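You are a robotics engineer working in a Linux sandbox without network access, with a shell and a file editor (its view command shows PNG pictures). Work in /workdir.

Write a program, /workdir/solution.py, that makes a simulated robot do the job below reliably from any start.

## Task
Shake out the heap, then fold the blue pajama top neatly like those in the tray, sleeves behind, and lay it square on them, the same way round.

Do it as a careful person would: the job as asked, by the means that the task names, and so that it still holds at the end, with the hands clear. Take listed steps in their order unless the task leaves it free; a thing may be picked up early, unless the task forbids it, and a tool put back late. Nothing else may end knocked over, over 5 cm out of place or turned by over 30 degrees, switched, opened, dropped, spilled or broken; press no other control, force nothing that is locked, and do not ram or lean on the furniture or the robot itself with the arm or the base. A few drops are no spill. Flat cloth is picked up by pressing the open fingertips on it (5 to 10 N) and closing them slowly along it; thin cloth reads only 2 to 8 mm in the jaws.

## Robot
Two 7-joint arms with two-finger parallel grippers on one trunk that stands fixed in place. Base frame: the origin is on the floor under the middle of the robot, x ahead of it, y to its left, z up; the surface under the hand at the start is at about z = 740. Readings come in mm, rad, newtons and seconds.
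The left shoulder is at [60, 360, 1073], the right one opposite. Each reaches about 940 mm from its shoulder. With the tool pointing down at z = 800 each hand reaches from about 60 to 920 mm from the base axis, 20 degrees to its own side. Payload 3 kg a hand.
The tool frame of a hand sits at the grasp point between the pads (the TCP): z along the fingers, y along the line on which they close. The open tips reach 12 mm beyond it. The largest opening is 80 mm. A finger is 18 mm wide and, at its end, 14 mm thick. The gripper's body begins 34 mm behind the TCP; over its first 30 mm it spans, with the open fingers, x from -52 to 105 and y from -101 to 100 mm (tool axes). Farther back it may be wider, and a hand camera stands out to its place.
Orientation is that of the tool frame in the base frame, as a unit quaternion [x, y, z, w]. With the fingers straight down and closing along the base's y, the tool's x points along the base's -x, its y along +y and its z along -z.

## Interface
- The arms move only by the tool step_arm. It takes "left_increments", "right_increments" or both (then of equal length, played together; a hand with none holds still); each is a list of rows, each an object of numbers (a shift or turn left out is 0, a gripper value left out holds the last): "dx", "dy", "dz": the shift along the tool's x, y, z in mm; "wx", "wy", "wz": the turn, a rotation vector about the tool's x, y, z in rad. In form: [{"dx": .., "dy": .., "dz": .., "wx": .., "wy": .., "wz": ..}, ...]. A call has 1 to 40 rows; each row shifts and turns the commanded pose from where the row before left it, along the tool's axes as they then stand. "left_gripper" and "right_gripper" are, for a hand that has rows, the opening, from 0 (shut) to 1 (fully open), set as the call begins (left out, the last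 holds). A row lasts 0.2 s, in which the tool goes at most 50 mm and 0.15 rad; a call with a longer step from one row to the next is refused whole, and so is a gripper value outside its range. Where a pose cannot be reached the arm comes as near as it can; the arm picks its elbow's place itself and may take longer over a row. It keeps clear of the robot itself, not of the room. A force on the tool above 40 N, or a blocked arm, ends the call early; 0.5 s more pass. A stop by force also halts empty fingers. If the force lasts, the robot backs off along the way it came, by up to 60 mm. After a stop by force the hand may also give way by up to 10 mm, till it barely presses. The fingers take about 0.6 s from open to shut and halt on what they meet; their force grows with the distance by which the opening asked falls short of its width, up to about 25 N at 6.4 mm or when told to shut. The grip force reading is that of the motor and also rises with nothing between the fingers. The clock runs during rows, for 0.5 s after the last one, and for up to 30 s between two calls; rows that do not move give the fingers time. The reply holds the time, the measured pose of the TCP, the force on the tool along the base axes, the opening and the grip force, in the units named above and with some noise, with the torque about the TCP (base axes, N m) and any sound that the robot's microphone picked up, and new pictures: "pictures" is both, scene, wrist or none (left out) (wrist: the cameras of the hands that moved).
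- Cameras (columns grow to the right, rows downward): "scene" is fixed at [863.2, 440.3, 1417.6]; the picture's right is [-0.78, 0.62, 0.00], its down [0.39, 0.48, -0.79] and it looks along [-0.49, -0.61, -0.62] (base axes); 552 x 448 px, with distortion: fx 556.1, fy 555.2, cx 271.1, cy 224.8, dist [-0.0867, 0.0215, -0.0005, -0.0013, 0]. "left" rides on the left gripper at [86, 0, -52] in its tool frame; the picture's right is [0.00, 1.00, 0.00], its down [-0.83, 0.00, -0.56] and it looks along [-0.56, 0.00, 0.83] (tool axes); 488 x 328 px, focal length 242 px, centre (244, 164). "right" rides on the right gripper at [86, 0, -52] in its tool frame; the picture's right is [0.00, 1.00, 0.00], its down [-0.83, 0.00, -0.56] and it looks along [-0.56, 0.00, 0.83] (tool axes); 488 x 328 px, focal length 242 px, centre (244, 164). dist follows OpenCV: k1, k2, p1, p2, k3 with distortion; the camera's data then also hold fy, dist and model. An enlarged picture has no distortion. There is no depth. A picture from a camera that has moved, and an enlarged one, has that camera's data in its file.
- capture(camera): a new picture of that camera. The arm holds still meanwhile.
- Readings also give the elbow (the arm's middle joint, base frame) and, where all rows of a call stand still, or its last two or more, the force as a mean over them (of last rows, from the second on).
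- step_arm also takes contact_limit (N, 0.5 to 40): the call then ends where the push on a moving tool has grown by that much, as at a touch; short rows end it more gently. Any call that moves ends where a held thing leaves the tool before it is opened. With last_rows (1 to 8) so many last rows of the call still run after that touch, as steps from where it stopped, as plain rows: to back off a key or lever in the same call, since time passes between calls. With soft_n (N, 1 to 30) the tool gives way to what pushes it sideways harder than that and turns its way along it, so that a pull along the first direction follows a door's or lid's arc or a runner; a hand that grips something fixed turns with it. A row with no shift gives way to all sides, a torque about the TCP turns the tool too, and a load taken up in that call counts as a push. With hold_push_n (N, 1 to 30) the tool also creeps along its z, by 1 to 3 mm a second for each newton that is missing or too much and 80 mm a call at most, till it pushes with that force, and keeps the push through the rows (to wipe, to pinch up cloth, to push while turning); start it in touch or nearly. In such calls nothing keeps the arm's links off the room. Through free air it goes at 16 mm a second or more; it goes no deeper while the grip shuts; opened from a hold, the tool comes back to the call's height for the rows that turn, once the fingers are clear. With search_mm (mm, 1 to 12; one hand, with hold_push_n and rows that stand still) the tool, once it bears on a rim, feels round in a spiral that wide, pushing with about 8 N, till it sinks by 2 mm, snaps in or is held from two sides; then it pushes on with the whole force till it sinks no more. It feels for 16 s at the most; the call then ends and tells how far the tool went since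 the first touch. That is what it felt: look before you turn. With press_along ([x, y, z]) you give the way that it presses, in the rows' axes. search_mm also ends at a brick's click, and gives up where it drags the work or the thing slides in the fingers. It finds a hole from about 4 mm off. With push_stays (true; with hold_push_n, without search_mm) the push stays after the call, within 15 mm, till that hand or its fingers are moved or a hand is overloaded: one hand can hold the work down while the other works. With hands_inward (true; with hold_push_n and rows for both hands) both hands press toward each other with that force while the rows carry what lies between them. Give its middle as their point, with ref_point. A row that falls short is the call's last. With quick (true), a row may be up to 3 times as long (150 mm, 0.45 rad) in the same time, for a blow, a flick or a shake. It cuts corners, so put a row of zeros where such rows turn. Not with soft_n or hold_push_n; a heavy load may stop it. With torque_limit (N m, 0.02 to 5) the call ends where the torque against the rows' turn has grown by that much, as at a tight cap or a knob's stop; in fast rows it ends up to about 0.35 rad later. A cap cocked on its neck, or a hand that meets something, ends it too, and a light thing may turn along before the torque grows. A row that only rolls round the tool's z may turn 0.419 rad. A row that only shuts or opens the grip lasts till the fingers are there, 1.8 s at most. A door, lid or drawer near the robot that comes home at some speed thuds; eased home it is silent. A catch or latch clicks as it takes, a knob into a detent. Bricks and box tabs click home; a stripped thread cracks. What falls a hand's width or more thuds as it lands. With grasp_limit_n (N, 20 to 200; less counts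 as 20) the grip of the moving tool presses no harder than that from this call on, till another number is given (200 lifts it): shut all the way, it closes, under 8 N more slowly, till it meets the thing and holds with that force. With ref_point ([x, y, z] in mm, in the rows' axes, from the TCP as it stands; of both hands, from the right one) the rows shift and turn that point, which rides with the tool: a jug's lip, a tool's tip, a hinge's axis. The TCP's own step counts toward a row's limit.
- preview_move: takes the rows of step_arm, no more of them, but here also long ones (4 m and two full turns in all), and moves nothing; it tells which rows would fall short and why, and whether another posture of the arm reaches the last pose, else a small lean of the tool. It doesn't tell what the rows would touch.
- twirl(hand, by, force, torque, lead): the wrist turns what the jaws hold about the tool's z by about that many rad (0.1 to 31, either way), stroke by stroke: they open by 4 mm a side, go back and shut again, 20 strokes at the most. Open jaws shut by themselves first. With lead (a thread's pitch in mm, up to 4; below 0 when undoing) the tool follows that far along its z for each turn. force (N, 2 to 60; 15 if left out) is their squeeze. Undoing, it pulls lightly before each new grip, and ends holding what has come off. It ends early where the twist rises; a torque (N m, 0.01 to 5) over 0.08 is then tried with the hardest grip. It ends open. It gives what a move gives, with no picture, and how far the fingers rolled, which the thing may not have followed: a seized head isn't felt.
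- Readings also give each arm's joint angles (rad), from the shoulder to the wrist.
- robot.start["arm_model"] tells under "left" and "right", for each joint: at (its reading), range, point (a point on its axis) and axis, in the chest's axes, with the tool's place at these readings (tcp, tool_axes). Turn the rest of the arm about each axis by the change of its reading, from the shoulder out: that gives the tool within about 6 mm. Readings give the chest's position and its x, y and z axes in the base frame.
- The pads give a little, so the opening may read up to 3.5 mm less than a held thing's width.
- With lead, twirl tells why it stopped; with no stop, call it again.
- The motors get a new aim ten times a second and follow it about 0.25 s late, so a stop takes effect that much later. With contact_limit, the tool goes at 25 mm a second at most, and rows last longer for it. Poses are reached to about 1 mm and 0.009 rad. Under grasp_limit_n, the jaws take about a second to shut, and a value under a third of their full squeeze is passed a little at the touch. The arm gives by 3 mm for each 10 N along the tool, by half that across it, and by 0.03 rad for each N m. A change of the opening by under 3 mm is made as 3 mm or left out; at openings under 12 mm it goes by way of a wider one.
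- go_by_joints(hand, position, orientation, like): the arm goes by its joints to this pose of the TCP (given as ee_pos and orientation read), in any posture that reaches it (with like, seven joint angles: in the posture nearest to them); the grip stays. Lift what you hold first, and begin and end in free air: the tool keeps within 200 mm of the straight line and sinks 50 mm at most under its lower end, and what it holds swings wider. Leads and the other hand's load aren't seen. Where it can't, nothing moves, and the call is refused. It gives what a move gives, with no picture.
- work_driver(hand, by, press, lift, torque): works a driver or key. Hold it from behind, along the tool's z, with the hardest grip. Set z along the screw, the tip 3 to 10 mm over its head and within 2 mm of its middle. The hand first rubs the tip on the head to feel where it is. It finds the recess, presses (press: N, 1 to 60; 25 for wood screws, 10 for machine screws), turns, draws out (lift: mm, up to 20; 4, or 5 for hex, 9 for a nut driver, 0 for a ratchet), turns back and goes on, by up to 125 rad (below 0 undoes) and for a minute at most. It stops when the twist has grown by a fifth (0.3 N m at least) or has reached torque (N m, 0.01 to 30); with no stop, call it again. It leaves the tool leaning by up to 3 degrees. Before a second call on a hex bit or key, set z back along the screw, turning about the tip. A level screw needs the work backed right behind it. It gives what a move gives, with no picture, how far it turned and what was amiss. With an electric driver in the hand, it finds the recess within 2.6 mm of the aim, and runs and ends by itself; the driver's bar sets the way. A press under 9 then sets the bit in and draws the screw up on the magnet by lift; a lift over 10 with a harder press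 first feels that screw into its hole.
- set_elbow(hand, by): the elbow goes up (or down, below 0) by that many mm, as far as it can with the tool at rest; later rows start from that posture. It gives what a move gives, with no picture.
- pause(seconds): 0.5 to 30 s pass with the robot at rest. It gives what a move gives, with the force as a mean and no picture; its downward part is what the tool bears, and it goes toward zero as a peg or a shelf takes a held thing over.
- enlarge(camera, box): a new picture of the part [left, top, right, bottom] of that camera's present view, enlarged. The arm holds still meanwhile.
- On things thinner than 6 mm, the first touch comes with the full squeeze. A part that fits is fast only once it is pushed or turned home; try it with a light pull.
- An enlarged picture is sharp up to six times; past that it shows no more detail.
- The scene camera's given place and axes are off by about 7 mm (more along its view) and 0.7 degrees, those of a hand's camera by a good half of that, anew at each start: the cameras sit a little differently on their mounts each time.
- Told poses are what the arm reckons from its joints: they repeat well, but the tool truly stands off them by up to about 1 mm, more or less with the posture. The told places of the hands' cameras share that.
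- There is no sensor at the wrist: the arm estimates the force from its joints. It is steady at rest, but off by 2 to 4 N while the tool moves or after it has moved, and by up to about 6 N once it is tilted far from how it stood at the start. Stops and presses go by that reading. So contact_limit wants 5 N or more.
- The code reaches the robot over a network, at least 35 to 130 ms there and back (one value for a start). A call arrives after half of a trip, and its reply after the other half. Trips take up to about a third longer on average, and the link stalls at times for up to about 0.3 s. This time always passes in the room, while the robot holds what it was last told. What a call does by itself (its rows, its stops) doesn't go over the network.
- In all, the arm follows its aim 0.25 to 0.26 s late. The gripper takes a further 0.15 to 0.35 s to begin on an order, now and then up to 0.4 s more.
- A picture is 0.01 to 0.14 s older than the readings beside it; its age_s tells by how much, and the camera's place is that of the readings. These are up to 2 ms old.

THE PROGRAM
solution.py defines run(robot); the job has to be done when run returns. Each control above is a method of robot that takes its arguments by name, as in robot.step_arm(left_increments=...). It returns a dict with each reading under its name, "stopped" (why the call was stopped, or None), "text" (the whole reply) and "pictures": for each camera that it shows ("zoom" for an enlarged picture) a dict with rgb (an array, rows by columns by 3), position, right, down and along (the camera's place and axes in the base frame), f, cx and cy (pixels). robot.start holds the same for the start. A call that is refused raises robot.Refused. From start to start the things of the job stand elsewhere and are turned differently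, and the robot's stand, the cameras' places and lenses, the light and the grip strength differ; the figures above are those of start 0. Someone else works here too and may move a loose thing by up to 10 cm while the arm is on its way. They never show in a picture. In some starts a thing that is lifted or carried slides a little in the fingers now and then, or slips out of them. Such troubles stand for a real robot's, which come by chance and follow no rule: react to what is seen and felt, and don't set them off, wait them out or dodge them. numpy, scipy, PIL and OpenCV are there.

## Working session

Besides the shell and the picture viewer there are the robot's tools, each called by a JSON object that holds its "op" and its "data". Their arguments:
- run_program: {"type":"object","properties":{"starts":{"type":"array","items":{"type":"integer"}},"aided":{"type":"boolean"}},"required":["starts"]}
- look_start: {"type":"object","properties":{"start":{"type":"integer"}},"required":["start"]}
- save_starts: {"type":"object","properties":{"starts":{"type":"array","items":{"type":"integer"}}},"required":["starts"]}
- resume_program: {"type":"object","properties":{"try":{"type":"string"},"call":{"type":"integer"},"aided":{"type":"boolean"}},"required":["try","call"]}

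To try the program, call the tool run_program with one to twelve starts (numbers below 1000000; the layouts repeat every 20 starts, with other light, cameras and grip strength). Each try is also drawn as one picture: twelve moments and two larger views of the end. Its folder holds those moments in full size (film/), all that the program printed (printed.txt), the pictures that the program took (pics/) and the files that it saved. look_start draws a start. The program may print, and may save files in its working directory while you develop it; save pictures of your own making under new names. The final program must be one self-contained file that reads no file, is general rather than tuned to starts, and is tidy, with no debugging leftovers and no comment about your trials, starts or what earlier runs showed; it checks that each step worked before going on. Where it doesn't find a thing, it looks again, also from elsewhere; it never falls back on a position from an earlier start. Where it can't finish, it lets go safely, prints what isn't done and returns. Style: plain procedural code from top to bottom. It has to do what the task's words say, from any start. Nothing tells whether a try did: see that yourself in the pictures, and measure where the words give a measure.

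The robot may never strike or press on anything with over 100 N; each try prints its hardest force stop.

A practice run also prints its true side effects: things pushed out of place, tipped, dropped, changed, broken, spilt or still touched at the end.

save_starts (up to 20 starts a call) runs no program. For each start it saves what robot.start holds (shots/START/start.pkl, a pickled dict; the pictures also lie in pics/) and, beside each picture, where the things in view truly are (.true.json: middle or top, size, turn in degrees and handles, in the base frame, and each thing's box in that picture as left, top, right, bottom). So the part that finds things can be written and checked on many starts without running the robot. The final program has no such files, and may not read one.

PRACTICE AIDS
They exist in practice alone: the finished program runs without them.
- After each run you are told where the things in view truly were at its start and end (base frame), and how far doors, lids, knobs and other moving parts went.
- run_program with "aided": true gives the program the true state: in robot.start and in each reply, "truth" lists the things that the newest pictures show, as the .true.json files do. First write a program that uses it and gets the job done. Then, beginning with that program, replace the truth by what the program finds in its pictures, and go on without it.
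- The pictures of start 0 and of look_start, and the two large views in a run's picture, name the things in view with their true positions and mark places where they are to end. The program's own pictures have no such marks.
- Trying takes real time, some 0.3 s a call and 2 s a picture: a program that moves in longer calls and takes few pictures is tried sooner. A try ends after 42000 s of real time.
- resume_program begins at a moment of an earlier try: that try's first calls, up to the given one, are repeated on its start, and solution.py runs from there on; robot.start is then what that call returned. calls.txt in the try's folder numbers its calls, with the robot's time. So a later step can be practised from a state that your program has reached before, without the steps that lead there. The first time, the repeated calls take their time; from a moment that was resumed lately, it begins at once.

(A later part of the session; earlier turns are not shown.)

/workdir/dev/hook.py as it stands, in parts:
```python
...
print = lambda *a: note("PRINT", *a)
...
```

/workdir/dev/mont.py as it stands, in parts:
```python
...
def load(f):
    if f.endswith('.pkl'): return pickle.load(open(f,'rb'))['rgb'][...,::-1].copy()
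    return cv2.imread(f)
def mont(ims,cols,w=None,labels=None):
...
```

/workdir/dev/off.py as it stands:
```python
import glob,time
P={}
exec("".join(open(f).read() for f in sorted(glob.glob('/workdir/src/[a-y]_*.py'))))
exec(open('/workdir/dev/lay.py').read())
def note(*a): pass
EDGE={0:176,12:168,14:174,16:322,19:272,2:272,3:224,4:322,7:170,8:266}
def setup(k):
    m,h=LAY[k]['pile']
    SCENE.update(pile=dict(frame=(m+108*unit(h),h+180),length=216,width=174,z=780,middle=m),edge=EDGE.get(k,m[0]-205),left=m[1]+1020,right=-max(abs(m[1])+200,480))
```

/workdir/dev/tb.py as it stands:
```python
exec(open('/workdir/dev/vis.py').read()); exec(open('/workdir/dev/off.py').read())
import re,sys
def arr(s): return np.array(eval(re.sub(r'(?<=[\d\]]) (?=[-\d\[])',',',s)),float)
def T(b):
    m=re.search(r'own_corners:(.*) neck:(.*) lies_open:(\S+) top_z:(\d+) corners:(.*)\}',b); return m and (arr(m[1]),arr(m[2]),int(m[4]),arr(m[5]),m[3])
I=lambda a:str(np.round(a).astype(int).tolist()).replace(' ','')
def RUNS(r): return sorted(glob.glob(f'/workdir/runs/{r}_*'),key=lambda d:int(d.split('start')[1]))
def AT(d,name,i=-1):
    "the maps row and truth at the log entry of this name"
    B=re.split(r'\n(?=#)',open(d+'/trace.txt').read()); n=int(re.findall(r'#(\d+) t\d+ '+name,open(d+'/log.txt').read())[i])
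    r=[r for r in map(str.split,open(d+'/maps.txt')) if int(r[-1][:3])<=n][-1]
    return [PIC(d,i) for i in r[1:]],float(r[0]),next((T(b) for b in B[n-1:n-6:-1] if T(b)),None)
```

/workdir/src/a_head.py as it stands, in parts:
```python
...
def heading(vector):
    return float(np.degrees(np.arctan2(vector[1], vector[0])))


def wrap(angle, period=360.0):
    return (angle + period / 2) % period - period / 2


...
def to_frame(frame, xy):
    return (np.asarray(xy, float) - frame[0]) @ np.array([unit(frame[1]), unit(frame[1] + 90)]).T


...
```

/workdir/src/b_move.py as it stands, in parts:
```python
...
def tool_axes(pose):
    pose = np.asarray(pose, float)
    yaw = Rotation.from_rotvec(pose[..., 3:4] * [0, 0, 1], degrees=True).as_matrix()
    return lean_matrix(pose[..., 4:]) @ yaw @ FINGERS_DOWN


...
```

```bash
cd /workdir/runs; python3 ../dev/top.py 015; python3 ../dev/tru.py 015; python3 ../dev/sk.py 015; python3 ../dev/pin.py 015; cat ../dev/top.py ../dev/tru.py
```

```text
1 234 width:176 excess:6 fill:0.95} 3804 off [4 -8 9 10] 
4 221 width:180 excess:9 fill:0.95} 2728 off [-34 13 30 0.35] 
7 242 width:195 excess:6 fill:0.94} 3328 off [8 -1.47 8 21] 
8 236 width:186 excess:8 fill:0.96} 3580 off [12 -6 -2.00 20] 
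10 235 width:177 excess:5 fill:0.94} 3272 off [-7 9 17 -7] 
12 219 width:184 excess:8 fill:0.95} 3296 off [-25 14 16 -5] 
13 246 width:185 excess:8 fill:0.95} 3236 off [6 4 17 15] 
15 251 width:176 excess:7 fill:0.94} 3204 off [2.79 13 28 -12] 
16 225 width:193 excess:8 fill:0.96} 2924 off [-9 3 8 17] 
17 232 width:186 excess:6 fill:0.92} 3140 off [-15 22 22 -11] 
18 245 width:186 excess:4 fill:0.96} 3424 off [14 -0.00 6 14] 
19 218 width:191 excess:5 fill:0.93} 2840 off [-16 20 17 0.98] 
1 48/6/24/6 pk214x165x46 hem[[29,-19],[10,-41]] hang[[-13,50,202],[-15,-31,199],[17,-6,220]] END u-18,-7 v-17,0 h42 neck25 hemv[-38,52]
4 56/8/24/6 pk211x171x43 hem[[18,-3],[21,-60]] hang[[4,40,193],[-5,-28,174],[22,5,196]] END u-61,19 v-6,-11 h40 neck-11 hemv[-45,28]
7 44/2/24/6 pk223x187x40 hem[[33,6],[36,-17]] hang[[-16,55,197],[-25,-65,198],[17,-3,223]] END u-19,-8 v-18,12 h35 neck25 hemv[-55,84]
8 56/0/24/6 pk221x179x42 hem[[27,1],[24,-49]] hang[[-19,19,191],[-12,-63,195],[13,-12,215]] END u-11,-13 v-22,10 h39 neck25 hemv[-25,67]
10 48/6/20/0 pk216x175x39 hem[[29,10],[25,-27]] hang[[-3,20,183],[-15,-39,182],[31,-10,207]] END u-27,-3 v-3,-18 h45 neck-1 hemv[-35,33]
12 56/8/20/0 pk213x184x38 hem[[27,4],[22,-24]] hang[[-20,43,185],[-17,-28,183],[0,-2,212]] END u-39,0 v1,-14 h44 neck-1 hemv[-50,26]
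13 44/2/20/0 pk225x182x43 hem[[52,16],[43,-12]] hang[[-22,28,185],[-29,-63,192],[13,-3,228]] END u-22,3 v-12,0 h42 neck8 hemv[-29,73]
15 56/0/20/0 pk224x171x42 hem[[44,-2],[31,-25]] hang[[0,57,196],[-24,-39,181],[24,-8,226]] END u-22,7 v0,-18 h44 neck7 hemv[-67,42]
16 48/6/26/10 pk218x183x40 hem[[26,3],[16,-16]] hang[[-4,35,193],[-7,-63,201],[17,-23,214]] END u-32,-6 v-6,5 h38 neck15 hemv[-43,66]
17 56/8/26/10 pk213x176x50 hem[[25,8],[9,-28]] hang[[-22,42,181],[-20,-50,194],[2,0,209]] END u-40,0 v7,-21 h46 neck-17 hemv[-56,42]
18 44/2/26/10 pk223x181x45 hem[[60,-2],[44,-15]] hang[[-16,41,179],[-18,-36,189],[16,-14,231]] END u-4,-7 v-14,-1 h37 neck13 hemv[-37,35]
19 56/0/26/10 pk211x174x45 hem[[20,-3],[5,-49]] hang[[-21,54,186],[-17,-47,206],[4,13,200]] END u-47,-3 v-2,-14 h51 neck-18 hemv[-54,51]
1 neck table [-201,-12] hang -6 laid [189,-30] | line-pk -0.8 neck in pk [2,-8] hover edge [3,18,10,33] gap ['4.8', '5.1'] ends [-93,-7] 3.4
4 neck table [-186,0] hang 5 laid [153,17] | line-pk -0.9 neck in pk [17,3] hover edge [12,27,20,28] gap ['7.5', '7.7'] ends [-85,-6] -0.0
7 neck table [-207,-8] hang -3 laid [199,-31] | line-pk -0.2 neck in pk [9,-7] hover edge [-2,24,4,28] gap ['4.3', '5.0'] ends [-91,-7] 3.6
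8 neck table [-207,-11] hang -12 laid [201,-35] | line-pk 0.4 neck in pk [8,-10] hover edge [5,26,4,25] gap ['3.8', '6.4'] ends [-90,-8] 5.0
10 neck table [-193,-6] hang -10 laid [182,-1] | line-pk 0.2 neck in pk [17,-5] hover edge [8,21,10,22] gap ['6.8', '6.8'] ends [-91,1] 0.4
12 neck table [-191,-14] hang -2 laid [166,-1] | line-pk 0.2 neck in pk [14,-14] hover edge [18,21,16,23] gap ['6.0', '6.8'] ends [-87,-3] 1.9
13 neck table [-209,0] hang -3 laid [202,-17] | line-pk -0.4 neck in pk [14,3] hover edge [3,20,2,18] gap ['4.3', '3.7'] ends [-100,-1] 2.6
15 neck table [-213,-3] hang -8 laid [196,-15] | line-pk 0.2 neck in pk [11,-3] hover edge [-2,20,3,22] gap ['7.0', '5.9'] ends [-99,-1] 2.5
16 neck table [-193,-11] hang -23 laid [186,-13] | line-pk 0.1 neck in pk [16,-11] hover edge [11,25,8,23] gap ['7.0', '5.2'] ends [-92,-5] 0.8
17 neck table [-192,-3] hang 0 laid [171,7] | line-pk -0.0 neck in pk [15,-2] hover edge [19,33,5,34] gap ['7.6', '7.1'] ends [-91,4] 2.0
18 neck table [-212,-3] hang -14 laid [206,-26] | line-pk 0.1 neck in pk [6,-2] hover edge [5,21,6,25] gap ['5.6', '5.5'] ends [-90,-5] 5.0
19 neck table [-186,-4] hang 13 laid [162,24] | line-pk 0.6 neck in pk [27,-6] hover edge [10,29,9,28] gap ['7.2', '5.2'] ends [-86,-8] 0.7
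heap 14:4 18:5 18:5 19:5 19:5 21:4 22:4 23:5 24:4 25:5 26:4 26:5 27:6 29:4 29:4 29:5 29:5 29:6 32:5 32:5 33:5 33:5 37:5 44:5
hem 14:4 14:4 15:5 16:2 17:2 17:2 17:4 18:4 19:2 19:3 19:4 20:4 21:2 21:3 21:4 21:5 26:4 26:4 27:2 28:4 30:2 31:3 32:2 35:2
s1 5:2 8:3 10:4 11:3 14:3 14:4 14:5 16:3 16:4 16:5 16:5 17:3 17:4 17:4 17:5 18:4 18:4 18:5 19:4 19:5 19:5 20:4 22:5 23:3
s2 5:3 8:3 8:3 9:3 10:2 10:4 11:4 11:5 12:3 13:2 13:3 13:4 13:4 13:4 14:3 14:4 15:3 16:3 16:4 17:3 17:4 17:5 17:5 18:5
hf 0:2 0:2 0:3 3:5 12:4 13:3 13:4 13:4 15:3 15:3 15:3 15:4 17:5 17:5 18:2 18:3 19:3 19:4 20:4 21:4 22:2 23:7 24:4 26:7
pk 0:4 0:5 0:5 0:8 1:6 1:8 2:8 3:6 4:5 4:5 4:7 6:6 6:6 7:5 7:6 9:7 10:6 11:8 12:8 13:8 18:6 18:8 20:8 20:8
# final states drawn in the pile's frame as the program measured it
exec(open('/workdir/dev/tb.py').read()); ims=[];labs=[]
for d in RUNS(sys.argv[1]):
    log=open(d+'/log.txt').read(); m=re.search(r'shots a (\S+)',log); k=int(d.split('start')[1])
    if not m: continue
    s=re.findall(r'pile:\{frame:\[\[.*?\] (\S+)\] middle:(\[.*?\])',log)[-1]; p=PIC(d,m[1]); f=(arr(s[1]),LAY[k%20]['pile'][1]+180)
    XY=to_base(f,np.stack(np.meshgrid(np.arange(-150,150.),np.arange(-128,128.),indexing='ij'),-1)); q=project(p,np.dstack([XY,np.full(XY.shape[:2],800)])).astype(np.float32)
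    im=np.clip(cv2.remap(p['rgb'],q[...,0],q[...,1],cv2.INTER_LINEAR)[...,::-1]*1.35,0,255).astype(np.uint8).copy(); cv2.rectangle(im,(128-94,150-114),(128+94,150+114),(255,255,255))
    ims.append(im); labs.append(str(k)); print(k,*[re.sub(r'.*length:','',x) for x in re.findall('final.*',log)],'miss' if 'miss' in log else '')
cv2.imwrite('/tmp/m.png',mont(ims,6,None,labs))
# tru.py run : true hem corners on the table, hanging and at the end; true final box in the pile's frame
exec(open('/workdir/dev/off.py').read())
import re,sys
def arr(s): return np.array(eval(re.sub(r'(?<=[\d\]]) (?=[-\d\[])',',',s)),float)
for d in sorted(glob.glob(f'/workdir/runs/{sys.argv[1]}_*'),key=lambda d:int(d.split('start')[1])):
    k=int(d.split('start')[1]); B=re.split(r'\n(?=#)',open(d+'/trace.txt').read()); log=open(d+'/log.txt').read(); o='%d %s'%(k,(re.search(r'tag:([^ }]*)',log) or '  ')[1])
    def T(b):
        m=re.search(r'own_corners:(.*) neck:(.*) lies.*top_z:(\d+) corners:(.*)\}',b); return m and (arr(m[1]),arr(m[2]),int(m[3]),arr(m[4]))
    m=re.findall(r'#(\d+) t\d+ packet \{frame:\[(\[.*?\]) (\S+)\].*length:(\d+) width:(\d+)',log)
    if m:
        m=m[-1]; f=(arr(m[1]),float(m[2])); t=T(B[int(m[0])-1]) or T(B[int(m[0])-3]); o+=' pk%sx%sx%d hem%s'%(m[3],m[4],t[2]-740,to_frame(f,t[0][:2,:2]).round().astype(int).tolist())
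    for b in [b for b in B if 'pictures:wrist' in b and T(b)][-1:]:
        l,r=[np.array(eval(x)) for x in re.findall(r'^\s+[lr] (\[.*?\]) F',b,re.M)]; f=((l+r)[:2]/2,heading(l-r)-90); t=T(b); p=np.vstack([t[0][:2],t[1]])
        o+=' hang%s'%np.c_[to_frame(f,p[:,:2]),l[2]-p[:,2]].round().astype(int).tolist()
    if 'final' in log:
        t=[T(b) for b in B if T(b)][-1]; mm,h=LAY[k%20]['pile']; f=(mm,h+180); c=to_frame(f,t[3][:,:2]); s=np.sort(c,0)
        o+=' END u%d,%d v%d,%d h%d neck%d hemv%s'%(-s[:2,0].mean()-114.5,s[2:,0].mean()-114.5,-s[:2,1].mean()-94.5,s[2:,1].mean()-94.5,t[2]-787,to_frame(f,t[1][:2])[1],to_frame(f,t[0][:2,:2])[:,1].round().astype(int).tolist())
    print(o.replace(', ',','))
```

View /tmp/m.png

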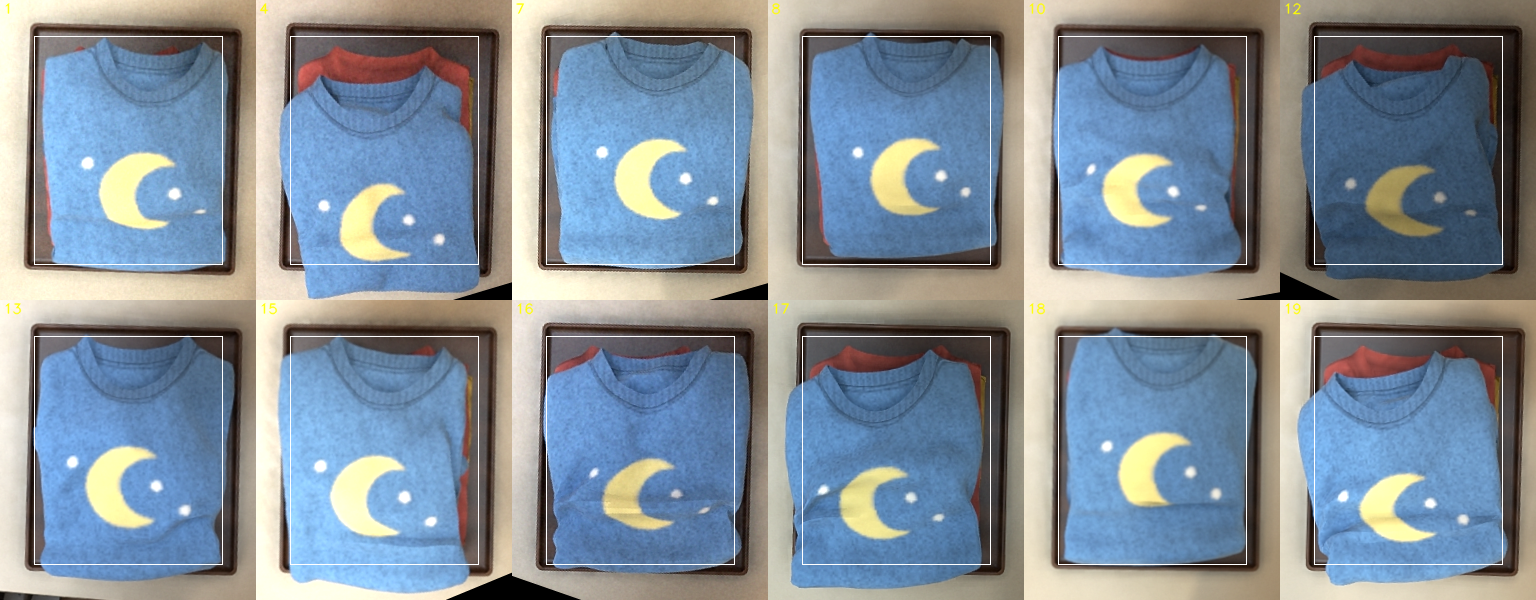

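```bash
cd /workdir; cat dev/tb.py dev/off.py dev/sk.py dev/build.py dev/hook.py dev/endshots.py dev/ed.py; ls dev; ls runs/015_start1; cat shots/0/*scene*.true.json 2>/dev/null | head -c 2500; ls shots/0 shots/0/pics
```

```text
exec(open('/workdir/dev/vis.py').read()); exec(open('/workdir/dev/off.py').read())
import re,sys
def arr(s): return np.array(eval(re.sub(r'(?<=[\d\]]) (?=[-\d\[])',',',s)),float)
def T(b):
    m=re.search(r'own_corners:(.*) neck:(.*) lies_open:(\S+) top_z:(\d+) corners:(.*)\}',b); return m and (arr(m[1]),arr(m[2]),int(m[4]),arr(m[5]),m[3])
I=lambda a:str(np.round(a).astype(int).tolist()).replace(' ','')
def RUNS(r): return sorted(glob.glob(f'/workdir/runs/{r}_*'),key=lambda d:int(d.split('start')[1]))
def AT(d,name,i=-1):
    "the maps row and truth at the log entry of this name"
    B=re.split(r'\n(?=#)',open(d+'/trace.txt').read()); n=int(re.findall(r'#(\d+) t\d+ '+name,open(d+'/log.txt').read())[i])
    r=[r for r in map(str.split,open(d+'/maps.txt')) if int(r[-1][:3])<=n][-1]
    return [PIC(d,i) for i in r[1:]],float(r[0]),next((T(b) for b in B[n-1:n-6:-1] if T(b)),None)
import glob,time
P={}
exec("".join(open(f).read() for f in sorted(glob.glob('/workdir/src/[a-y]_*.py'))))
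exec(open('/workdir/dev/lay.py').read())
def note(*a): pass
EDGE={0:176,12:168,14:174,16:322,19:272,2:272,3:224,4:322,7:170,8:266}
def setup(k):
    m,h=LAY[k]['pile']
    SCENE.update(pile=dict(frame=(m+108*unit(h),h+180),length=216,width=174,z=780,middle=m),edge=EDGE.get(k,m[0]-205),left=m[1]+1020,right=-max(abs(m[1])+200,480))
exec(open('/workdir/dev/tb.py').read()); ims=[];labs=[]
LR=lambda b:[np.array(eval(x))[:2] for x in re.findall(r'^\s+[lr] (\[.*?\]) F',b,re.M)]
FR=lambda l,r:((l+r)/2,heading(l-r)-90)
for run in sys.argv[1:]:
  for d in RUNS(run):
    if 'final' not in open(d+'/log.txt').read(): continue
    B=re.split(r'\n(?=#)',open(d+'/trace.txt').read()); k=int(d.split('start')[1])
    w=[i for i,b in enumerate(B) if 'pictures:wrist' in b][0]; i=max(i for i in range(w) if 'hold_push' in B[i]); e=min(j for j in range(w,len(B)) if 'left_gripper:0.' in B[j])
    t0=[T(b) for b in B[:i] if T(b)][-1]; t2=[T(b) for b in B[e:] if T(b)][0]; f=FR(*LR(B[i]))
    p,z,_=AT(d,'carry',0); c=map_cloth(p,z); pk=measure_packet(c['mask'],f[1]); mm,h=LAY[k%20]['pile']; E=[]
    for j,hh in enumerate('lr'):
        n=max(n for n in range(i) if 'capture' in B[n] and 'camera:'+hh in B[n]); q=PIC(d,'%03d%s'%(n+1,hh)); rgb,seen=top_view(q,752)
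        u,v=to_frame((LR(B[i])[j],f[1]),MAP_XY[is_blue(rgb)&seen]).T; v=v*(1-2*j); E+=[u[(v<0)&(v>-25)&(u<60)].max(),v[(u<0)&(u>-25)&(v<70)].max()]
    fe=FR(*LR(B[e]))
    print(k,'neck table',I(to_frame(f,t0[1][:2])),'hang',I(to_frame(FR(*LR(B[w])),T(B[w])[1][:2])[1]),'laid',I(to_frame(fe,t2[1][:2])),'| line-pk %.1f'%wrap(f[1]-pk['frame'][1]),'neck in pk',I(to_frame(pk['frame'],t0[1][:2])),'hover edge',I(E),'gap',re.findall(r'gap (\S+)',B[w]),'ends',I(to_frame((mm,h),fe[0])),'%.1f'%wrap(fe[1]-h))
import glob,sys,re
s="".join(open(f).read() for f in sorted(glob.glob('/workdir/src/[a-y]_*.py')))
if sys.argv[1]=='final':
    s="".join(l for l in s.splitlines(True) if not re.match(r'\s*note\(',l) and '# DEV' not in l)
else:
    cams=re.search(r'CAMS = (.*)',open('/workdir/dev/base0.py').read()).group(1)
    s+=open('/workdir/dev/hook.py').read().replace('__CAMS__',cams)+open('/workdir/dev/P.py').read()+open('/workdir/dev/endshots.py').read()+open(sys.argv[1]).read()
open('/workdir/solution.py','w').write(s); compile(s,'solution.py','exec')


# ---- development wrapper
import pickle, time, traceback
CAMS = __CAMS__
_T0 = time.time(); _N = [0]
def _f(a):
    if isinstance(a, dict): return "{" + " ".join(f"{k}:{_f(v)}" for k, v in a.items() if k not in ("mask", "depth", "border", "print", "cloth", "picture")) + "}"
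    if isinstance(a, (list, tuple, np.ndarray)): return "[" + " ".join(_f(v) for v in a) + "]"
    if isinstance(a, (float, np.floating)): return ("%.2f" if abs(a) < 3 else "%.0f") % a if a else "0"
    return str(a)
def note(*a):
    open("log.txt", "a").write("#%d t%.0f " % (_N[0], NOW.get("clock", 0)) + " ".join(_f(x) for x in a) + "\n")
print = lambda *a: note("PRINT", *a)
class _Spy:
    def __init__(s, r): s.r = r; s.start = r.start; s.Refused = r.Refused
    def __getattr__(s, n):
        def call(**kw):
            out = getattr(s.r, n)(**kw); _N[0] += 1
            rows = max([len(v) for k, v in kw.items() if k.endswith("increments")] + [0])
            t = "#%d t%.1f r%.0f %s %d %s stop=%s\n" % (_N[0], out.get("clock", -1), time.time() - _T0, n, rows, _f({k: v for k, v in kw.items() if not k.endswith("increments")}), out["stopped"])
            if "left_ee_pos" in out and n not in ("capture", "enlarge"):
                for h in HANDS: t += "    %s %s F%s gap %s %s q%s el%s\n" % (h[0], out[h + "_ee_pos"], _f(out[h + "_contact_force"]), out[h + "_finger_gap"], out[h + "_grip_force"], np.round(out[h + "_joint angles"], 1).tolist(), _f(out[h + "_elbow"]))
                t += "".join("    ! " + l + "\n" for l in out["text"].split("\n") if not l.startswith(("left_", "right_", "clock", "chest", "left joints", "right joints")))
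            for b in out.get("truth") or []:
                if b["name"].startswith("blue"): t += "    T " + _f({k: b[k] for k in ("own_corners", "neck", "lies_open", "top_z", "corners")}) + "\n"
            open("trace.txt", "a").write(t)
            for c, p in (out.get("pictures") or {}).items():
                p["id"] = "%03d%s" % (_N[0], c[0])
                cv2.imwrite("p%s.png" % p["id"], p["rgb"][..., ::-1]); pickle.dump({k: v for k, v in p.items() if k != "rgb"}, open("p%s.pkl" % p["id"], "wb"))
            return out
        return call
_mc = map_cloth
def map_cloth(pictures, z):
    c = _mc(pictures, z)
    open("maps.txt", "a").write("%s %s\n" % (z, " ".join(p["id"] for p in pictures)))
    return c
_run = run
P = {}
def run(robot):
    NOW.update(robot.start)
    k = -1
    if "scene" in (robot.start.get("pictures") or {}):
        k = min(CAMS, key=lambda i: np.linalg.norm(robot.start["pictures"]["scene"]["position"] - CAMS[i]))
    P.update(variant(k)); note("variant", k, P)
    try: (globals().get("dev_run") or _run)(_Spy(robot))
    except Exception: note("EXC", traceback.format_exc()[-700:])
    note("real", time.time() - _T0)
def dev_run(robot):
    _run(robot)
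    if "final" in open("log.txt").read():
        pile = SCENE["pile"]; box = at_height(to_base((pile["middle"], pile["frame"][1]), [[u, v] for u in (-140, 140) for v in (-120, 120)]), 800)
        note("shots a", *[close_up(robot, "right", picture_over(robot, pile["middle"] + d, 1080), box)["id"] for d in ([10, 0], [10, 60])])
def rep(f,a,b,n=1):
    f='/workdir/src/'+f; s=open(f).read(); assert s.count(a)>=1 and (n==0 or s.count(a)==n),(f,a,s.count(a)); open(f,'w').write(s.replace(a,b))
def fn(f,name,new):
    import re
    f='/workdir/src/'+f; s=open(f).read(); m=re.search(r'^def %s\(.*?(?=^def |^# ---|\Z)'%name,s,re.S|re.M); assert m,name
    open(f,'w').write(s[:m.start()]+(new.strip('\n')+'\n\n\n' if new.strip() else '')+s[m.end():])
P.py
air_common.py
base0.py
build.py
calls.py
dry.py
e1.py
e2.py
e3.py
e4.py
e5.py
ed.py
endshots.py
fin.py
grid.py
grid.sh
gridshow.py
hook.py
kin.py
lay.py
lg.sh
mont.py
off.py
ov.py
pin.py
reh.py
reh.sh
rv.py
sim.py
sk.py
src_009
src_012
src_013
st.py
tab.py
tb.py
top.py
tr.py
tru.py
tru2.py
v1.py
v2.py
v3.py
v4.py
v5.py
v6.py
v7.py
v8.py
vis.py
world.py
calls.txt
film
film.png
log.txt
maps.txt
p002r.pkl
p002r.png
p004r.pkl
p004r.png
p006r.pkl
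p006r.png
p008l.pkl
p008l.png
p010l.pkl
p010l.png
p011r.pkl
p011r.png
p012z.pkl
p012z.png
p013z.pkl
p013z.png
p015l.pkl
p015l.png
p016r.pkl
p016r.png
p029l.pkl
p029l.png
p030r.pkl
p030r.png
p031z.pkl
p031z.png
p032z.pkl
p032z.png
p034l.pkl
p034l.png
p035r.pkl
p035r.png
p046l.pkl
p046l.png
p047r.pkl
p047r.png
p048z.pkl
p048z.png
p049z.pkl
p049z.png
p051l.pkl
p051l.png
p052r.pkl
p052r.png
p060l.pkl
p060l.png
p061r.pkl
p061r.png
p062z.pkl
p062z.png
p063z.pkl
p063z.png
p065l.pkl
p065l.png
p066r.pkl
p066r.png
p074l.pkl
p074l.png
p075r.pkl
p075r.png
p076z.pkl
p076z.png
p077z.pkl
p077z.png
p079l.pkl
p079l.png
p080r.pkl
p080r.png
p091l.pkl
p091l.png
p092r.pkl
p092r.png
p093z.pkl
p093z.png
p094z.pkl
p094z.png
p096r.pkl
p096r.png
p098r.pkl
p098r.png
p100l.pkl
p100l.png
p101r.pkl
p101r.png
p102z.pkl
p102z.png
p103z.pkl
p103z.png
p106l.pkl
p106l.png
p107r.pkl
p107r.png
p116l.pkl
p116l.png
p116r.pkl
p116r.png
p121r.pkl
p121r.png
p123r.pkl
p123r.png
p128r.pkl
p128r.png
p129z.pkl
p129z.png
p131r.pkl
p131r.png
p132z.pkl
p132z.png
pics
printed.txt
solution.py
trace.txt
shots/0:
pics
start.pkl

shots/0/pics:
000_left.json
000_left.png
000_left.true.json
000_right.json
000_right.png
000_right.true.json
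000_scene.json
000_scene.png
000_scene.true.json
```

```bash
cd /workdir; python3 -c "
import json
d=json.load(open('shots/0/pics/000_scene.true.json'))
print(json.dumps(d)[:2500])"; cat runs/015_start1/log.txt | cut -c1-260; cat dev/lay.py | head -20; cat dev/rv.py dev/calls.py
```

```text
{"time_s": 0.0, "things": [{"name": "blue pajama top", "centre": [562.0, 17.0, 772.0], "corners": [[647.0, -51.0, 742.0], [519.0, 131.0, 743.0], [477.0, 92.0, 744.0], [579.0, -109.0, 748.0]], "top_z": 851.0, "own_corners": [[484.0, 33.0, 741.0], [557.0, 22.0, 741.0], [585.0, -91.0, 741.0], [528.0, 105.0, 741.0]], "lies_open": 0.2, "neck": [638.0, -26.0, 745.0], "box": [174, 321, 323, 429]}, {"name": "folded red pajama top", "centre": [398.0, -373.0, 776.0], "size": [189.0, 229.0, 21.0], "yaw": -61.0, "tilt": 0, "foot_top_z": [766.0, 787.0], "box": [134, 168, 252, 241]}, {"name": "folded yellow pajama top", "centre": [401.0, -385.0, 755.0], "size": [189.0, 229.0, 21.0], "yaw": -63.0, "tilt": 0, "foot_top_z": [743.0, 767.0], "box": [134, 190, 252, 247]}, {"name": "valet tray", "centre": [400.0, -378.0, 747.0], "size": [240.0, 280.0, 14.0], "yaw": -62.0, "tilt": 0, "foot_top_z": [740.0, 754.0], "box": [108, 166, 274, 271]}]}
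#0 t0 variant 1 {half:2 taper:18 tv:24 pull:6 sin:14 op:32 hin:15 hv:17 len:10 cst:0 hst:35 sink:4 tin:6 top:48 end:15 stroke:10 redo:99 tries:1 tag:48/6/24/6}
#8 t13 scene {pile:{frame:[[536 -209] -175] middle:[431 -218] length:212 width:173 excess:2.82 fill:0.96 top:790} right:-498 edge:236 left:686}
#13 t16 state [[324 194] -17] 28120 56 0.46 0.30 0 {1:0 -1:0}
#13 t16 plan 0.34 [0 4] [[615 248 754 -67 -0.00 0.00] [705 69 754 102 -2.50 12]]
#32 t52 state [[157 180] -0.94] 90416 0 1.00 0.91 0 {1:0.16 -1:0.74}
#32 t52 plan 0.75 [10 28] [[566 308 754 -12 6 -1.41] [566 33 754 146 -10 7]]
#32 t52 spread [[516 388] -75] [[409 135] [409 -139]]
#49 t83 state [[523 389] -75] 137964 0 1.00 1.00 1.00 {1:0.44 -1:0.67}
#49 t83 plan 0.66 [0 3] [[366 207 754 -73 -2.92 10] [499 -47 754 105 1.61 -6]]
#63 t104 half [[520 382] -76] 83
#63 t104 plan 1.84 [0 4] [[732 297 754 -76 -0.00 0.00] [766 13 753 92 -0.24 16]]
#77 t126 strip {frame:[[530 384] -75] middle:[585 174] length:434 width:158 excess:6 fill:0.99}
#77 t126 plan 2.94 [6 28] [[701 -5 753 -145 -15 -11] [572 -37 753 32 16 10]]
#94 t154 packet {frame:[[540 374] -76] middle:[566 271] length:214 width:165 excess:2.31 fill:0.95}
#103 t163 plan 6 [0 28] [[652 189 753 -169 -21 -4] [529 158 753 17 20 7]]
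#103 t163 carry -5 {left:[652 189 753 -169 -21 -4] right:[529 158 753 17 20 7]} {left:[556 -144 1029 -88 5 -9] right:[569 -276 1027 98 -9 33]} {left:[334 -160 822 -88 10 -18] right:[350 -290 821 98 -19 15]}
#116 t185 stray 16788 0
#116 t185 stray 27084 0
#123 t199 final {frame:[[547 -216] -175] middle:[430 -226] length:234 width:176 excess:6 fill:0.95} 3804 off [4 -8 9 10]
#126 t205 PRINT The top is folded and lies on the pile.
#132 t210 shots a 129z 132z
#132 t210 real 1668
import json,glob,numpy as np,pickle
LAY={}
for k in range(20):
    T={}
    for f in glob.glob(f'/workdir/shots/{k}/pics/*.true.json'):
        for b in json.load(open(f))['things']: T[b['name']]=b
    r=T.get('folded red pajama top') or T.get('valet tray')
    LAY[k]=dict(pile=(np.array(r['centre'][:2]),r['yaw']+90) if r else None,heap=np.array(T['blue pajama top']['centre'][:2]),others=[n for n in T if 'pajama' not in n and 'tray' not in n])
# rv.py cellpx cols dirs... : one row of mapped views per run
exec(open('/workdir/dev/vis.py').read())
import os
w,cols=int(sys.argv[1]),int(sys.argv[2]); ims=[];labs=[]
for d in sys.argv[3:]:
    sl=slice(None)
    if '@' in d: d,t=d.split('@'); sl=eval('np.s_[%s]'%t)
    if not os.path.exists(d+'/maps.txt'): continue
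    rows=[l.split() for l in open(d+'/maps.txt')]
    rows=[r for i,r in enumerate(rows) if r[1].endswith('z') or i+1==len(rows) or not rows[i+1][1].endswith('z')][sl]
    for r in rows:
        pics=[PIC(d,i) for i in r[1:]]; z=float(r[0]); c=map_cloth(pics,z)
        if c is None: continue
        size=int(max(75,np.ptp(c['border'],axis=0).max()/4+12))
        ims.append(draw(pics,c,None,z,size=size)); labs.append(d.split('start')[1]+':'+r[1])
    if len(rows)>4:
        while len(ims)%cols: ims.append(np.zeros((10,10,3),np.uint8)); labs.append('')
cv2.imwrite('/tmp/m.png',mont(ims,cols,w,labs))
import re,sys
B=re.split(r'\n(?=#)',open(f'/workdir/runs/{sys.argv[1]}/trace.txt').read())
for b in B[int(sys.argv[2])-1:int(sys.argv[3])]:
    h=b.split('\n')[0]
    if 'capture' in h or 'enlarge' in h: continue
    h=re.sub(r' r\d+ |step_arm |pictures:none ?|stop=None|_gripper|hold_|_n',lambda m:' '*m[0].startswith(' r'),h)
    print(h[:110],*['|%s %s F%s g%s/%s'%(m[0],','.join('%.0f'%v for v in eval(m[1])),m[2] if len(sys.argv)>4 else m[2].split()[-1][:-1],m[3],m[4])+(' q'+m[5].replace(' ','') if len(sys.argv)>4 else '') for m in re.findall(r'^\s+([lr]) (\[.*?\]) F(\[.*?\]) gap (\S+) (\S+) q(\[.*?\])',b,re.M)],*[x[:90] for x in re.findall(r'! (.*)',b) if 'as far as the arm' not in x])
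```

```bash
cd /workdir/runs; python3 ../dev/top.py 014; python3 ../dev/tru.py 014 | cut -c1-200; cat ../dev/v7.py
```

```text
0 232 width:186 excess:8 fill:0.95} 532 off [1.83 15 5 -4] 
3 235 width:189 excess:10 fill:0.95} 424 off [1.52 0.58 13 17] 
5 230 width:171 excess:5 fill:0.95} 1692 off [-4 2.05 11 -10] 
6 230 width:186 excess:8 fill:0.96} 1992 off [12 0.58 -5 16] 
11 234 width:178 excess:9 fill:0.97} 1000 off [2.22 10 7 -3] 
14 247 width:189 excess:7 fill:0.93} 128 off [9 9 13 6] 
17 220 width:191 excess:6 fill:0.94} 0 off [-22 20 24 0] 
0 0/0/0/0/16/20/0 pk216x179x40 hem[[21,5],[23,-19]] hang[[-23,46,192],[-17,-40,197],[14,-4,221]] END u-26,-3 v2,-10 h35 neck-14 hemv[-57,37]
2 170/125/0/0/16/20/0
3 0/0/0/0/16/28/0 pk223x183x40 hem[[31,9],[22,-17]] hang[[-10,30,194],[-14,-50,198],[31,-14,217]] END u-31,-2 v-10,5 h34 neck17 hemv[-37,46]
5 170/145/0/0/16/28/0 pk224x172x45 hem[[43,1],[36,-23]] hang[[-8,30,188],[-19,-26,192],[23,-9,218]] END u-21,-2 v-5,-19 h41 neck6 hemv[-43,29]
6 0/0/0/0/16/20/8 pk205x175x39 hem[[9,-4],[7,-15]] hang[[-16,48,206],[-12,-41,206],[10,-21,221]] END u-12,-17 v-15,2 h36 neck22 hemv[-51,39]
9 220/125/0/0/16/20/8
10 220/145/1/0/16/28/8
11 0/0/0/2/24/28/8 pk215x177x40 hem[[18,13],[20,-18]] hang[[-19,30,191],[-18,-37,190],[10,16,218]] END u-19,-4 v-2,-11 h36 neck-20 hemv[-36,41]
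13 170/110/0/2/24/20/8
14 200/125/1/2/24/34/4 pk224x173x38 hem[[41,10],[38,-3]] hang[[10,72,186],[-2,-22,187],[27,-7,228]] END u-3,0 v-17,-10 h39 neck23 hemv[-88,29]
17 200/145/0/-2/8/28/4 pk206x190x45 hem[[29,8],[26,-28]] hang[[-21,42,183],[-25,-53,186],[6,12,208]] END u-50,5 v7,-15 h52 neck-22 hemv[-56,43]
18 140/135/0/-2/8/34/8
def variant(k):
    V = {0: (0, 0, 0, 0, 16, 20, 0), 3: (0, 0, 0, 0, 16, 28, 0), 6: (0, 0, 0, 0, 16, 20, 8), 11: (0, 0, 0, 2, 24, 28, 8),
         2: (170, 125, 0, 0, 16, 20, 0), 5: (170, 145, 0, 0, 16, 28, 0), 9: (220, 125, 0, 0, 16, 20, 8), 10: (220, 145, 1, 0, 16, 28, 8),
         13: (170, 110, 0, 2, 24, 20, 8), 14: (200, 125, 1, 2, 24, 34, 4), 17: (200, 145, 0, -2, 8, 28, 4), 18: (140, 135, 0, -2, 8, 34, 8)}[k]
    return dict(dict(zip(("lift", "sv", "sshake", "half", "taper", "tv", "pull"), V)), tag="/".join(map(str, V)), sin=12, op=28, cst=0, hst=35, sink=4, tin=12, top=36, end=15, stroke=10, redo=99, tries=1, pat=k in (0, 3, 6, 11, 2, 5))
```

```bash
cd /workdir/runs; cat > ../dev/sk2.py <<'E'
exec(open('/workdir/dev/tb.py').read())
LR=lambda b:[np.array(eval(x)) for x in re.findall(r'^\s+[lr] (\[.*?\]) F',b,re.M)]
FR=lambda l,r:((l+r)[:2]/2,heading(l-r)-90)
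R=[]
for run in sys.argv[1:]:
  for d in RUNS(run):
    log=open(d+'/log.txt').read()
    if 'final' not in log: continue
    B=re.split(r'\n(?=#)',open(d+'/trace.txt').read()); k=int(d.split('start')[1])
    w=[i for i,b in enumerate(B) if 'pictures:wrist' in b][0]; i=max(i for i in range(w) if 'hold_push' in B[i]); e=min(j for j in range(w,len(B)) if 'left_gripper:0.' in B[j])
    t0=[T(b) for b in B[:i] if T(b)][-1]; t2=[T(b) for b in B[e:] if T(b)][0]; f=FR(*LR(B[i])); mm,h=LAY[k%20]['pile']
    c=np.array([arr(x) for x in re.findall(r'(?:left|right):(\[.*?\])',re.findall('carry .*',log)[0])]).reshape(3,2,6)
    tips=c[...,:3]+14*tool_axes(c.reshape(-1,6))[:,:,2].reshape(3,2,3); fs=[FR(*t) for t in tips]
    L=np.array([to_frame((0,fr[1]),p[:,4:]) for fr,p in zip(fs,c)])
    fe=fs[2]; row=[to_frame(fs[0],t0[1][:2])[1],to_frame(FR(*LR(B[w])),T(B[w])[1][:2])[1],to_frame(fe,fs[1][0])[1],to_frame(fe,t2[1][:2])[1]]
    R.append(row+[L[1,0,0]-L[1,1,0],L[2,0,0]-L[2,1,0],L[1,:,1].mean()-L[0,:,1].mean(),L[2,:,1].mean()-L[0,:,1].mean(),wrap(fe[1]-h)])
    print(run,k,'table,hang,start,laid',I(row),'roll',I(L[1:,:,0]),'pitch',I(L[:,:,1]),'head %.1f'%wrap(fe[1]-h),'end',I(to_frame((mm,h),fe[0])),'neck u',I(to_frame(fe,t2[1][:2])[0]),I(LR(B[w])[0][2]-T(B[w])[1][2]))
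print(np.corrcoef(np.array(R).T)[3].round(2))
E
python3 ../dev/sk2.py 013 014 015
```

```text
013 21 table,hang,start,laid [-5,-12,1,-9] roll [[-2,0],[0,-13]] pitch [[-16,15],[-14,13],[-17,15]] head 1.3 end [-103,-5] neck u 189 218
013 24 table,hang,start,laid [-8,-16,0,-40] roll [[43,-1],[-4,-3]] pitch [[-18,18],[-27,13],[-16,11]] head 1.4 end [-85,-6] neck u 192 211
013 27 table,hang,start,laid [-1,5,-1,7] roll [[10,-3],[3,-26]] pitch [[-16,14],[-18,15],[-18,11]] head 1.4 end [-94,-3] neck u 198 225
013 28 table,hang,start,laid [-17,-17,4,-18] roll [[35,0],[7,-4]] pitch [[-16,15],[-48,11],[-17,17]] head 1.4 end [-95,0] neck u 187 208
013 29 table,hang,start,laid [14,-10,0,-22] roll [[19,-2],[-1,-12]] pitch [[-15,13],[-19,9],[-16,13]] head 1.6 end [-91,3] neck u 210 231
013 32 table,hang,start,laid [-10,-22,2,-23] roll [[-6,11],[-12,-1]] pitch [[-14,15],[-17,18],[-16,17]] head 1.1 end [-94,-5] neck u 200 224
013 33 table,hang,start,laid [-20,-13,1,-9] roll [[14,0],[1,-3]] pitch [[-16,15],[-23,12],[-16,16]] head 0.8 end [-96,-8] neck u 192 219
013 35 table,hang,start,laid [-1,-4,1,-12] roll [[29,-3],[2,-10]] pitch [[-18,17],[-21,15],[-16,14]] head 1.4 end [-88,-9] neck u 197 218
013 37 table,hang,start,laid [31,-15,0,-24] roll [[-3,-1],[-3,-7]] pitch [[-16,16],[-13,13],[-15,14]] head 1.8 end [-95,4] neck u 214 230
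013 39 table,hang,start,laid [0,-1,0,2] roll [[-4,0],[-4,-3]] pitch [[-18,18],[-14,14],[-15,10]] head 0.7 end [-94,-1] neck u 188 213
014 0 table,hang,start,laid [2,-4,-1,14] roll [[-12,8],[-12,2]] pitch [[-15,15],[-20,15],[-19,16]] head 1.5 end [-94,-5] neck u 193 221
014 3 table,hang,start,laid [-3,-14,-1,-21] roll [[21,-11],[8,-12]] pitch [[-19,17],[-33,8],[-19,17]] head 1.7 end [-98,-4] neck u 194 217
014 5 table,hang,start,laid [-6,-9,1,-6] roll [[-5,-3],[-10,8]] pitch [[-20,18],[-24,23],[-21,21]] head 0.9 end [-93,-4] neck u 190 218
014 6 table,hang,start,laid [3,-21,-1,-27] roll [[10,0],[-10,-4]] pitch [[-17,16],[-19,13],[-17,16]] head 2.1 end [-84,-2] neck u 198 221
014 11 table,hang,start,laid [24,16,-1,15] roll [[0,-1],[11,-17]] pitch [[-18,18],[-19,19],[-18,16]] head 2.0 end [-95,-2] neck u 195 218
014 14 table,hang,start,laid [-8,-7,2,-25] roll [[50,11],[18,-20]] pitch [[-21,20],[-21,26],[-18,17]] head 0.5 end [-95,0] neck u 202 228
014 17 table,hang,start,laid [-3,12,-1,15] roll [[-3,0],[-8,-6]] pitch [[-18,19],[-16,16],[-16,14]] head 1.2 end [-89,4] neck u 164 208
015 1 table,hang,start,laid [-8,-6,2,-19] roll [[4,-6],[9,-18]] pitch [[-21,21],[-9,34],[-19,16]] head 0.3 end [-94,-8] neck u 191 220
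015 4 table,hang,start,laid [2,5,-1,15] roll [[47,-2],[-5,-5]] pitch [[-20,20],[-28,16],[-17,15]] head 0.7 end [-87,-6] neck u 155 196
015 7 table,hang,start,laid [-7,-3,0,-27] roll [[8,-1],[0,-21]] pitch [[-16,16],[-16,15],[-13,19]] head 2.0 end [-95,-6] neck u 204 223
015 8 table,hang,start,laid [-9,-12,15,-23] roll [[34,0],[11,-8]] pitch [[-17,16],[-46,13],[-19,16]] head 1.8 end [-90,-8] neck u 203 215
015 10 table,hang,start,laid [-3,-10,0,-4] roll [[33,-1],[-11,-3]] pitch [[-17,17],[-26,14],[-17,16]] head 1.4 end [-92,2] neck u 183 207
015 12 table,hang,start,laid [-12,-2,1,-1] roll [[-1,-1],[-11,-3]] pitch [[-15,15],[-20,18],[-18,17]] head 1.8 end [-88,-2] neck u 167 212
015 13 table,hang,start,laid [2,-3,-1,-13] roll [[16,-2],[10,-8]] pitch [[-17,16],[-24,13],[-17,17]] head 1.3 end [-100,-1] neck u 202 228
015 15 table,hang,start,laid [-4,-8,-1,-11] roll [[29,-3],[2,-11]] pitch [[-20,19],[-21,15],[-16,14]] head 1.4 end [-99,-1] neck u 197 226
015 16 table,hang,start,laid [-11,-23,0,-14] roll [[24,-5],[2,0]] pitch [[-19,19],[-38,5],[-19,18]] head 0.6 end [-91,-3] neck u 185 214
015 17 table,hang,start,laid [-2,0,1,9] roll [[-4,0],[-9,-7]] pitch [[-20,20],[-18,18],[-17,15]] head 1.6 end [-94,4] neck u 174 209
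015 18 table,hang,start,laid [-2,-14,0,-17] roll [[-1,-1],[9,-15]] pitch [[-18,17],[-16,15],[-18,15]] head 2.1 end [-93,-4] neck u 210 231
015 19 table,hang,start,laid [-6,13,1,24] roll [[-5,0],[-6,-6]] pitch [[-21,21],[-19,19],[-17,16]] head 0.6 end [-89,-7] neck u 164 200
[ 0.13  0.79 -0.26  1.   -0.37 -0.24  0.2  -0.32 -0.19]
```

```bash
cd /workdir/runs; python3 - <<'E'
exec(open('/workdir/dev/tb.py').read())
print([(k,I(LAY[k]['pile'][0]),int(LAY[k]['pile'][1])) for k in range(20)])
ims=[];labs=[]
for d in RUNS('015')[:6]:
    B=re.split(r'\n(?=#)',open(d+'/trace.txt').read()); w=[i for i,b in enumerate(B) if 'pictures:wrist' in b][0]+1
    for h in 'lr': ims.append(cv2.imread(d+'/p%03d%s.png'%(w,h))); labs.append(d.split('start')[1]+h)
cv2.imwrite('/tmp/m.png',mont(ims,4,360,labs))
E
python3 ../dev/calls.py 015_start1 104 124; cat ../dev/reh.sh ../dev/reh.py; wc -l ../dev/sim.py ../dev/world.py
```

```text
[(0, '[398,-373]', 29), (1, '[434,-211]', 4), (2, '[465,-348]', 8), (3, '[436,-448]', 0), (4, '[532,-364]', -17), (5, '[477,-355]', 22), (6, '[475,-322]', -5), (7, '[383,-350]', -16), (8, '[476,-488]', -2), (9, '[445,-349]', -15), (10, '[531,-363]', -10), (11, '[437,-301]', -1), (12, '[376,-413]', 25), (13, '[455,-400]', 5), (14, '[404,-434]', -26), (15, '[511,-288]', -22), (16, '[547,-437]', 19), (17, '[461,-247]', -1), (18, '[420,-304]', -2), (19, '[478,-188]', 4)]
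#104 t168.4 12 {left:0.60 right:0.60}  |l 675,195,868 F-0.50 g48.0/0.1 |r 505,148,868 F-1.00 g47.7/0.0
#105 t169.5 set_elbow 0 {hand:left by:200}  |l 675,195,868 F0.60 g48.0/0.1 |r 505,148,868 F-0.90 g47.7/0.0
#108 t171.3 4 {}  |l 653,189,764 F3 g48.0/0.1 |r 530,158,764 F0.90 g47.7/0.1
#109 t172.3 2 {push:7 left:0.60 right:0.60}  |l 652,189,763 F4 g48.0/0.0 |r 531,159,761 F6 g47.6/0.0
#110 t174.0 1 {push:7 left:0 right:0}  |l 652,188,762 F9 g5.3/42.5 |r 532,160,762 F7 g5.5/41.9
#111 t177.4 14 {left:0 right:0}  |l 622,321,1057 F1.10 g5.1/42.3 |r 498,284,1053 F0.40 g5.3/41.9
#112 t179.0 5 {left:0 right:0}  |l 615,213,1059 F-1.10 g5.0/42.0 |r 506,138,1059 F-0.50 g5.3/42.6
#113 t180.9 5 {left:0 right:0}  |l 598,102,1061 F1.60 g4.9/41.9 |r 523,-7,1060 F0.90 g5.2/41.8
#114 t182.4 5 {left:0 right:0}  |l 579,-17,1061 F1.00 g4.8/42.0 |r 544,-145,1060 F-1.30 g5.1/42.2
#115 t184.0 5 {left:0 right:0}  |l 557,-142,1060 F0.40 g4.8/41.9 |r 567,-275,1060 F-0.90 g5.1/41.9
#116 t185.0 2 {pictures:wrist}  |l 558,-142,1060 F-0.10 g4.8/42.2 |r 568,-274,1060 F-0.30 g5.1/42.1
#117 t189.6 19 {left:0 right:0}  |l 334,-159,822 F1.00 g4.7/41.6 |r 351,-289,822 F-1.10 g5.0/42.3
#118 t191.2 1 {left:0.62 right:0.62}  |l 333,-159,822 F0.40 g49.7/0.1 |r 350,-290,822 F1.60 g49.6/0.2
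#119 t192.9 5 {}  |l 322,-140,905 F-1.40 g49.7/0.0 |r 341,-310,904 F0 g49.7/0.1
#120 t197.1 14 {left:1.00 right:1.00}  |l 481,267,1172 F0.60 g79.7/0.0 |r 431,-276,1080 F0 g79.7/0.0
#122 t199.3 4 {left:1.00 right:1.00}  |l 480,269,1170 F0.80 g79.7/0.1 |r 549,-161,1080 F0.40 g79.7/0.1
#124 t201.4 1 {left:0.62 right:0.62}  |l 480,271,1170 F0.40 g49.7/0.1 |r 550,-162,1080 F-0.50 g49.7/0.1
export OMP_NUM_THREADS=1 OPENBLAS_NUM_THREADS=1
python3 /workdir/dev/reh.py ${1:-0,1,2,3,4,5,6,7,8,9} > /tmp/o1 2>&1 & python3 /workdir/dev/reh.py ${2:-10,11,12,13,14,15,16,17,18,19} > /tmp/o2 2>&1; wait; cat /tmp/o1 /tmp/o2 | sed -E 's/\|survey wall-?[0-9]+ //; s/(clear[4-9]|joint1[01])( |$)/ /g; s/\|[a-z0-9-]+( [12]\.[0-9]@[0-9,]+)? ( |$)//g'
import sys,json
exec(open('/workdir/dev/off.py').read()); exec(open('/workdir/dev/sim.py').read()); exec(open('/workdir/dev/world.py').read())
exec(open('/workdir/dev/P.py').read()); P.update(BASE)
def heap_of(k):
    for f in glob.glob(f'/workdir/shots/{k}/pics/*.true.json'):
        for b in json.load(open(f))['things']:
            if b['name'].startswith('blue'): c=np.array(b['own_corners'])[2:,:2]; return c.mean(0),heading(c[0]-c[1])
S={}
def note(*a):
    if a[0]=='plan': S['w']=' %.1f@%d,%d'%(a[1],*a[2]) if a[1]>1.5 else ''
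    if len(sys.argv)>2: print(*[np.round(x,1).tolist() if isinstance(x,np.ndarray) else x for x in a][:4] if a[0]=='plan' else '',end='\n' if a[0]=='plan' else '')
def TAG(t):
    m=r.reset()
    if S.get('t') and (bad(m) or S.get('w') or '/' in S['t'] and S['t'][-2:]!='/0'): S['o']+=' |%s%s %s'%(S['t'],S.get('w',''),bad(m))
    S.update(t=t,w='')
for k in map(int,sys.argv[1].split(',')):
    SCENE.clear(); W.clear(); r=Sim(k); S.update(o='',t='')
    try: rehearse(r,k,*LAY[k]['pile'],*heap_of(k))
    except (RuntimeError,TypeError) as e: TAG(''); S['o']+=' FAIL '+str(e)
    print(k,W.get('laid',[0,0])[0],W.get('laid',[0,0])[1],S['o'],flush=True)
  70 ../dev/sim.py
  40 ../dev/world.py
 110 total
```

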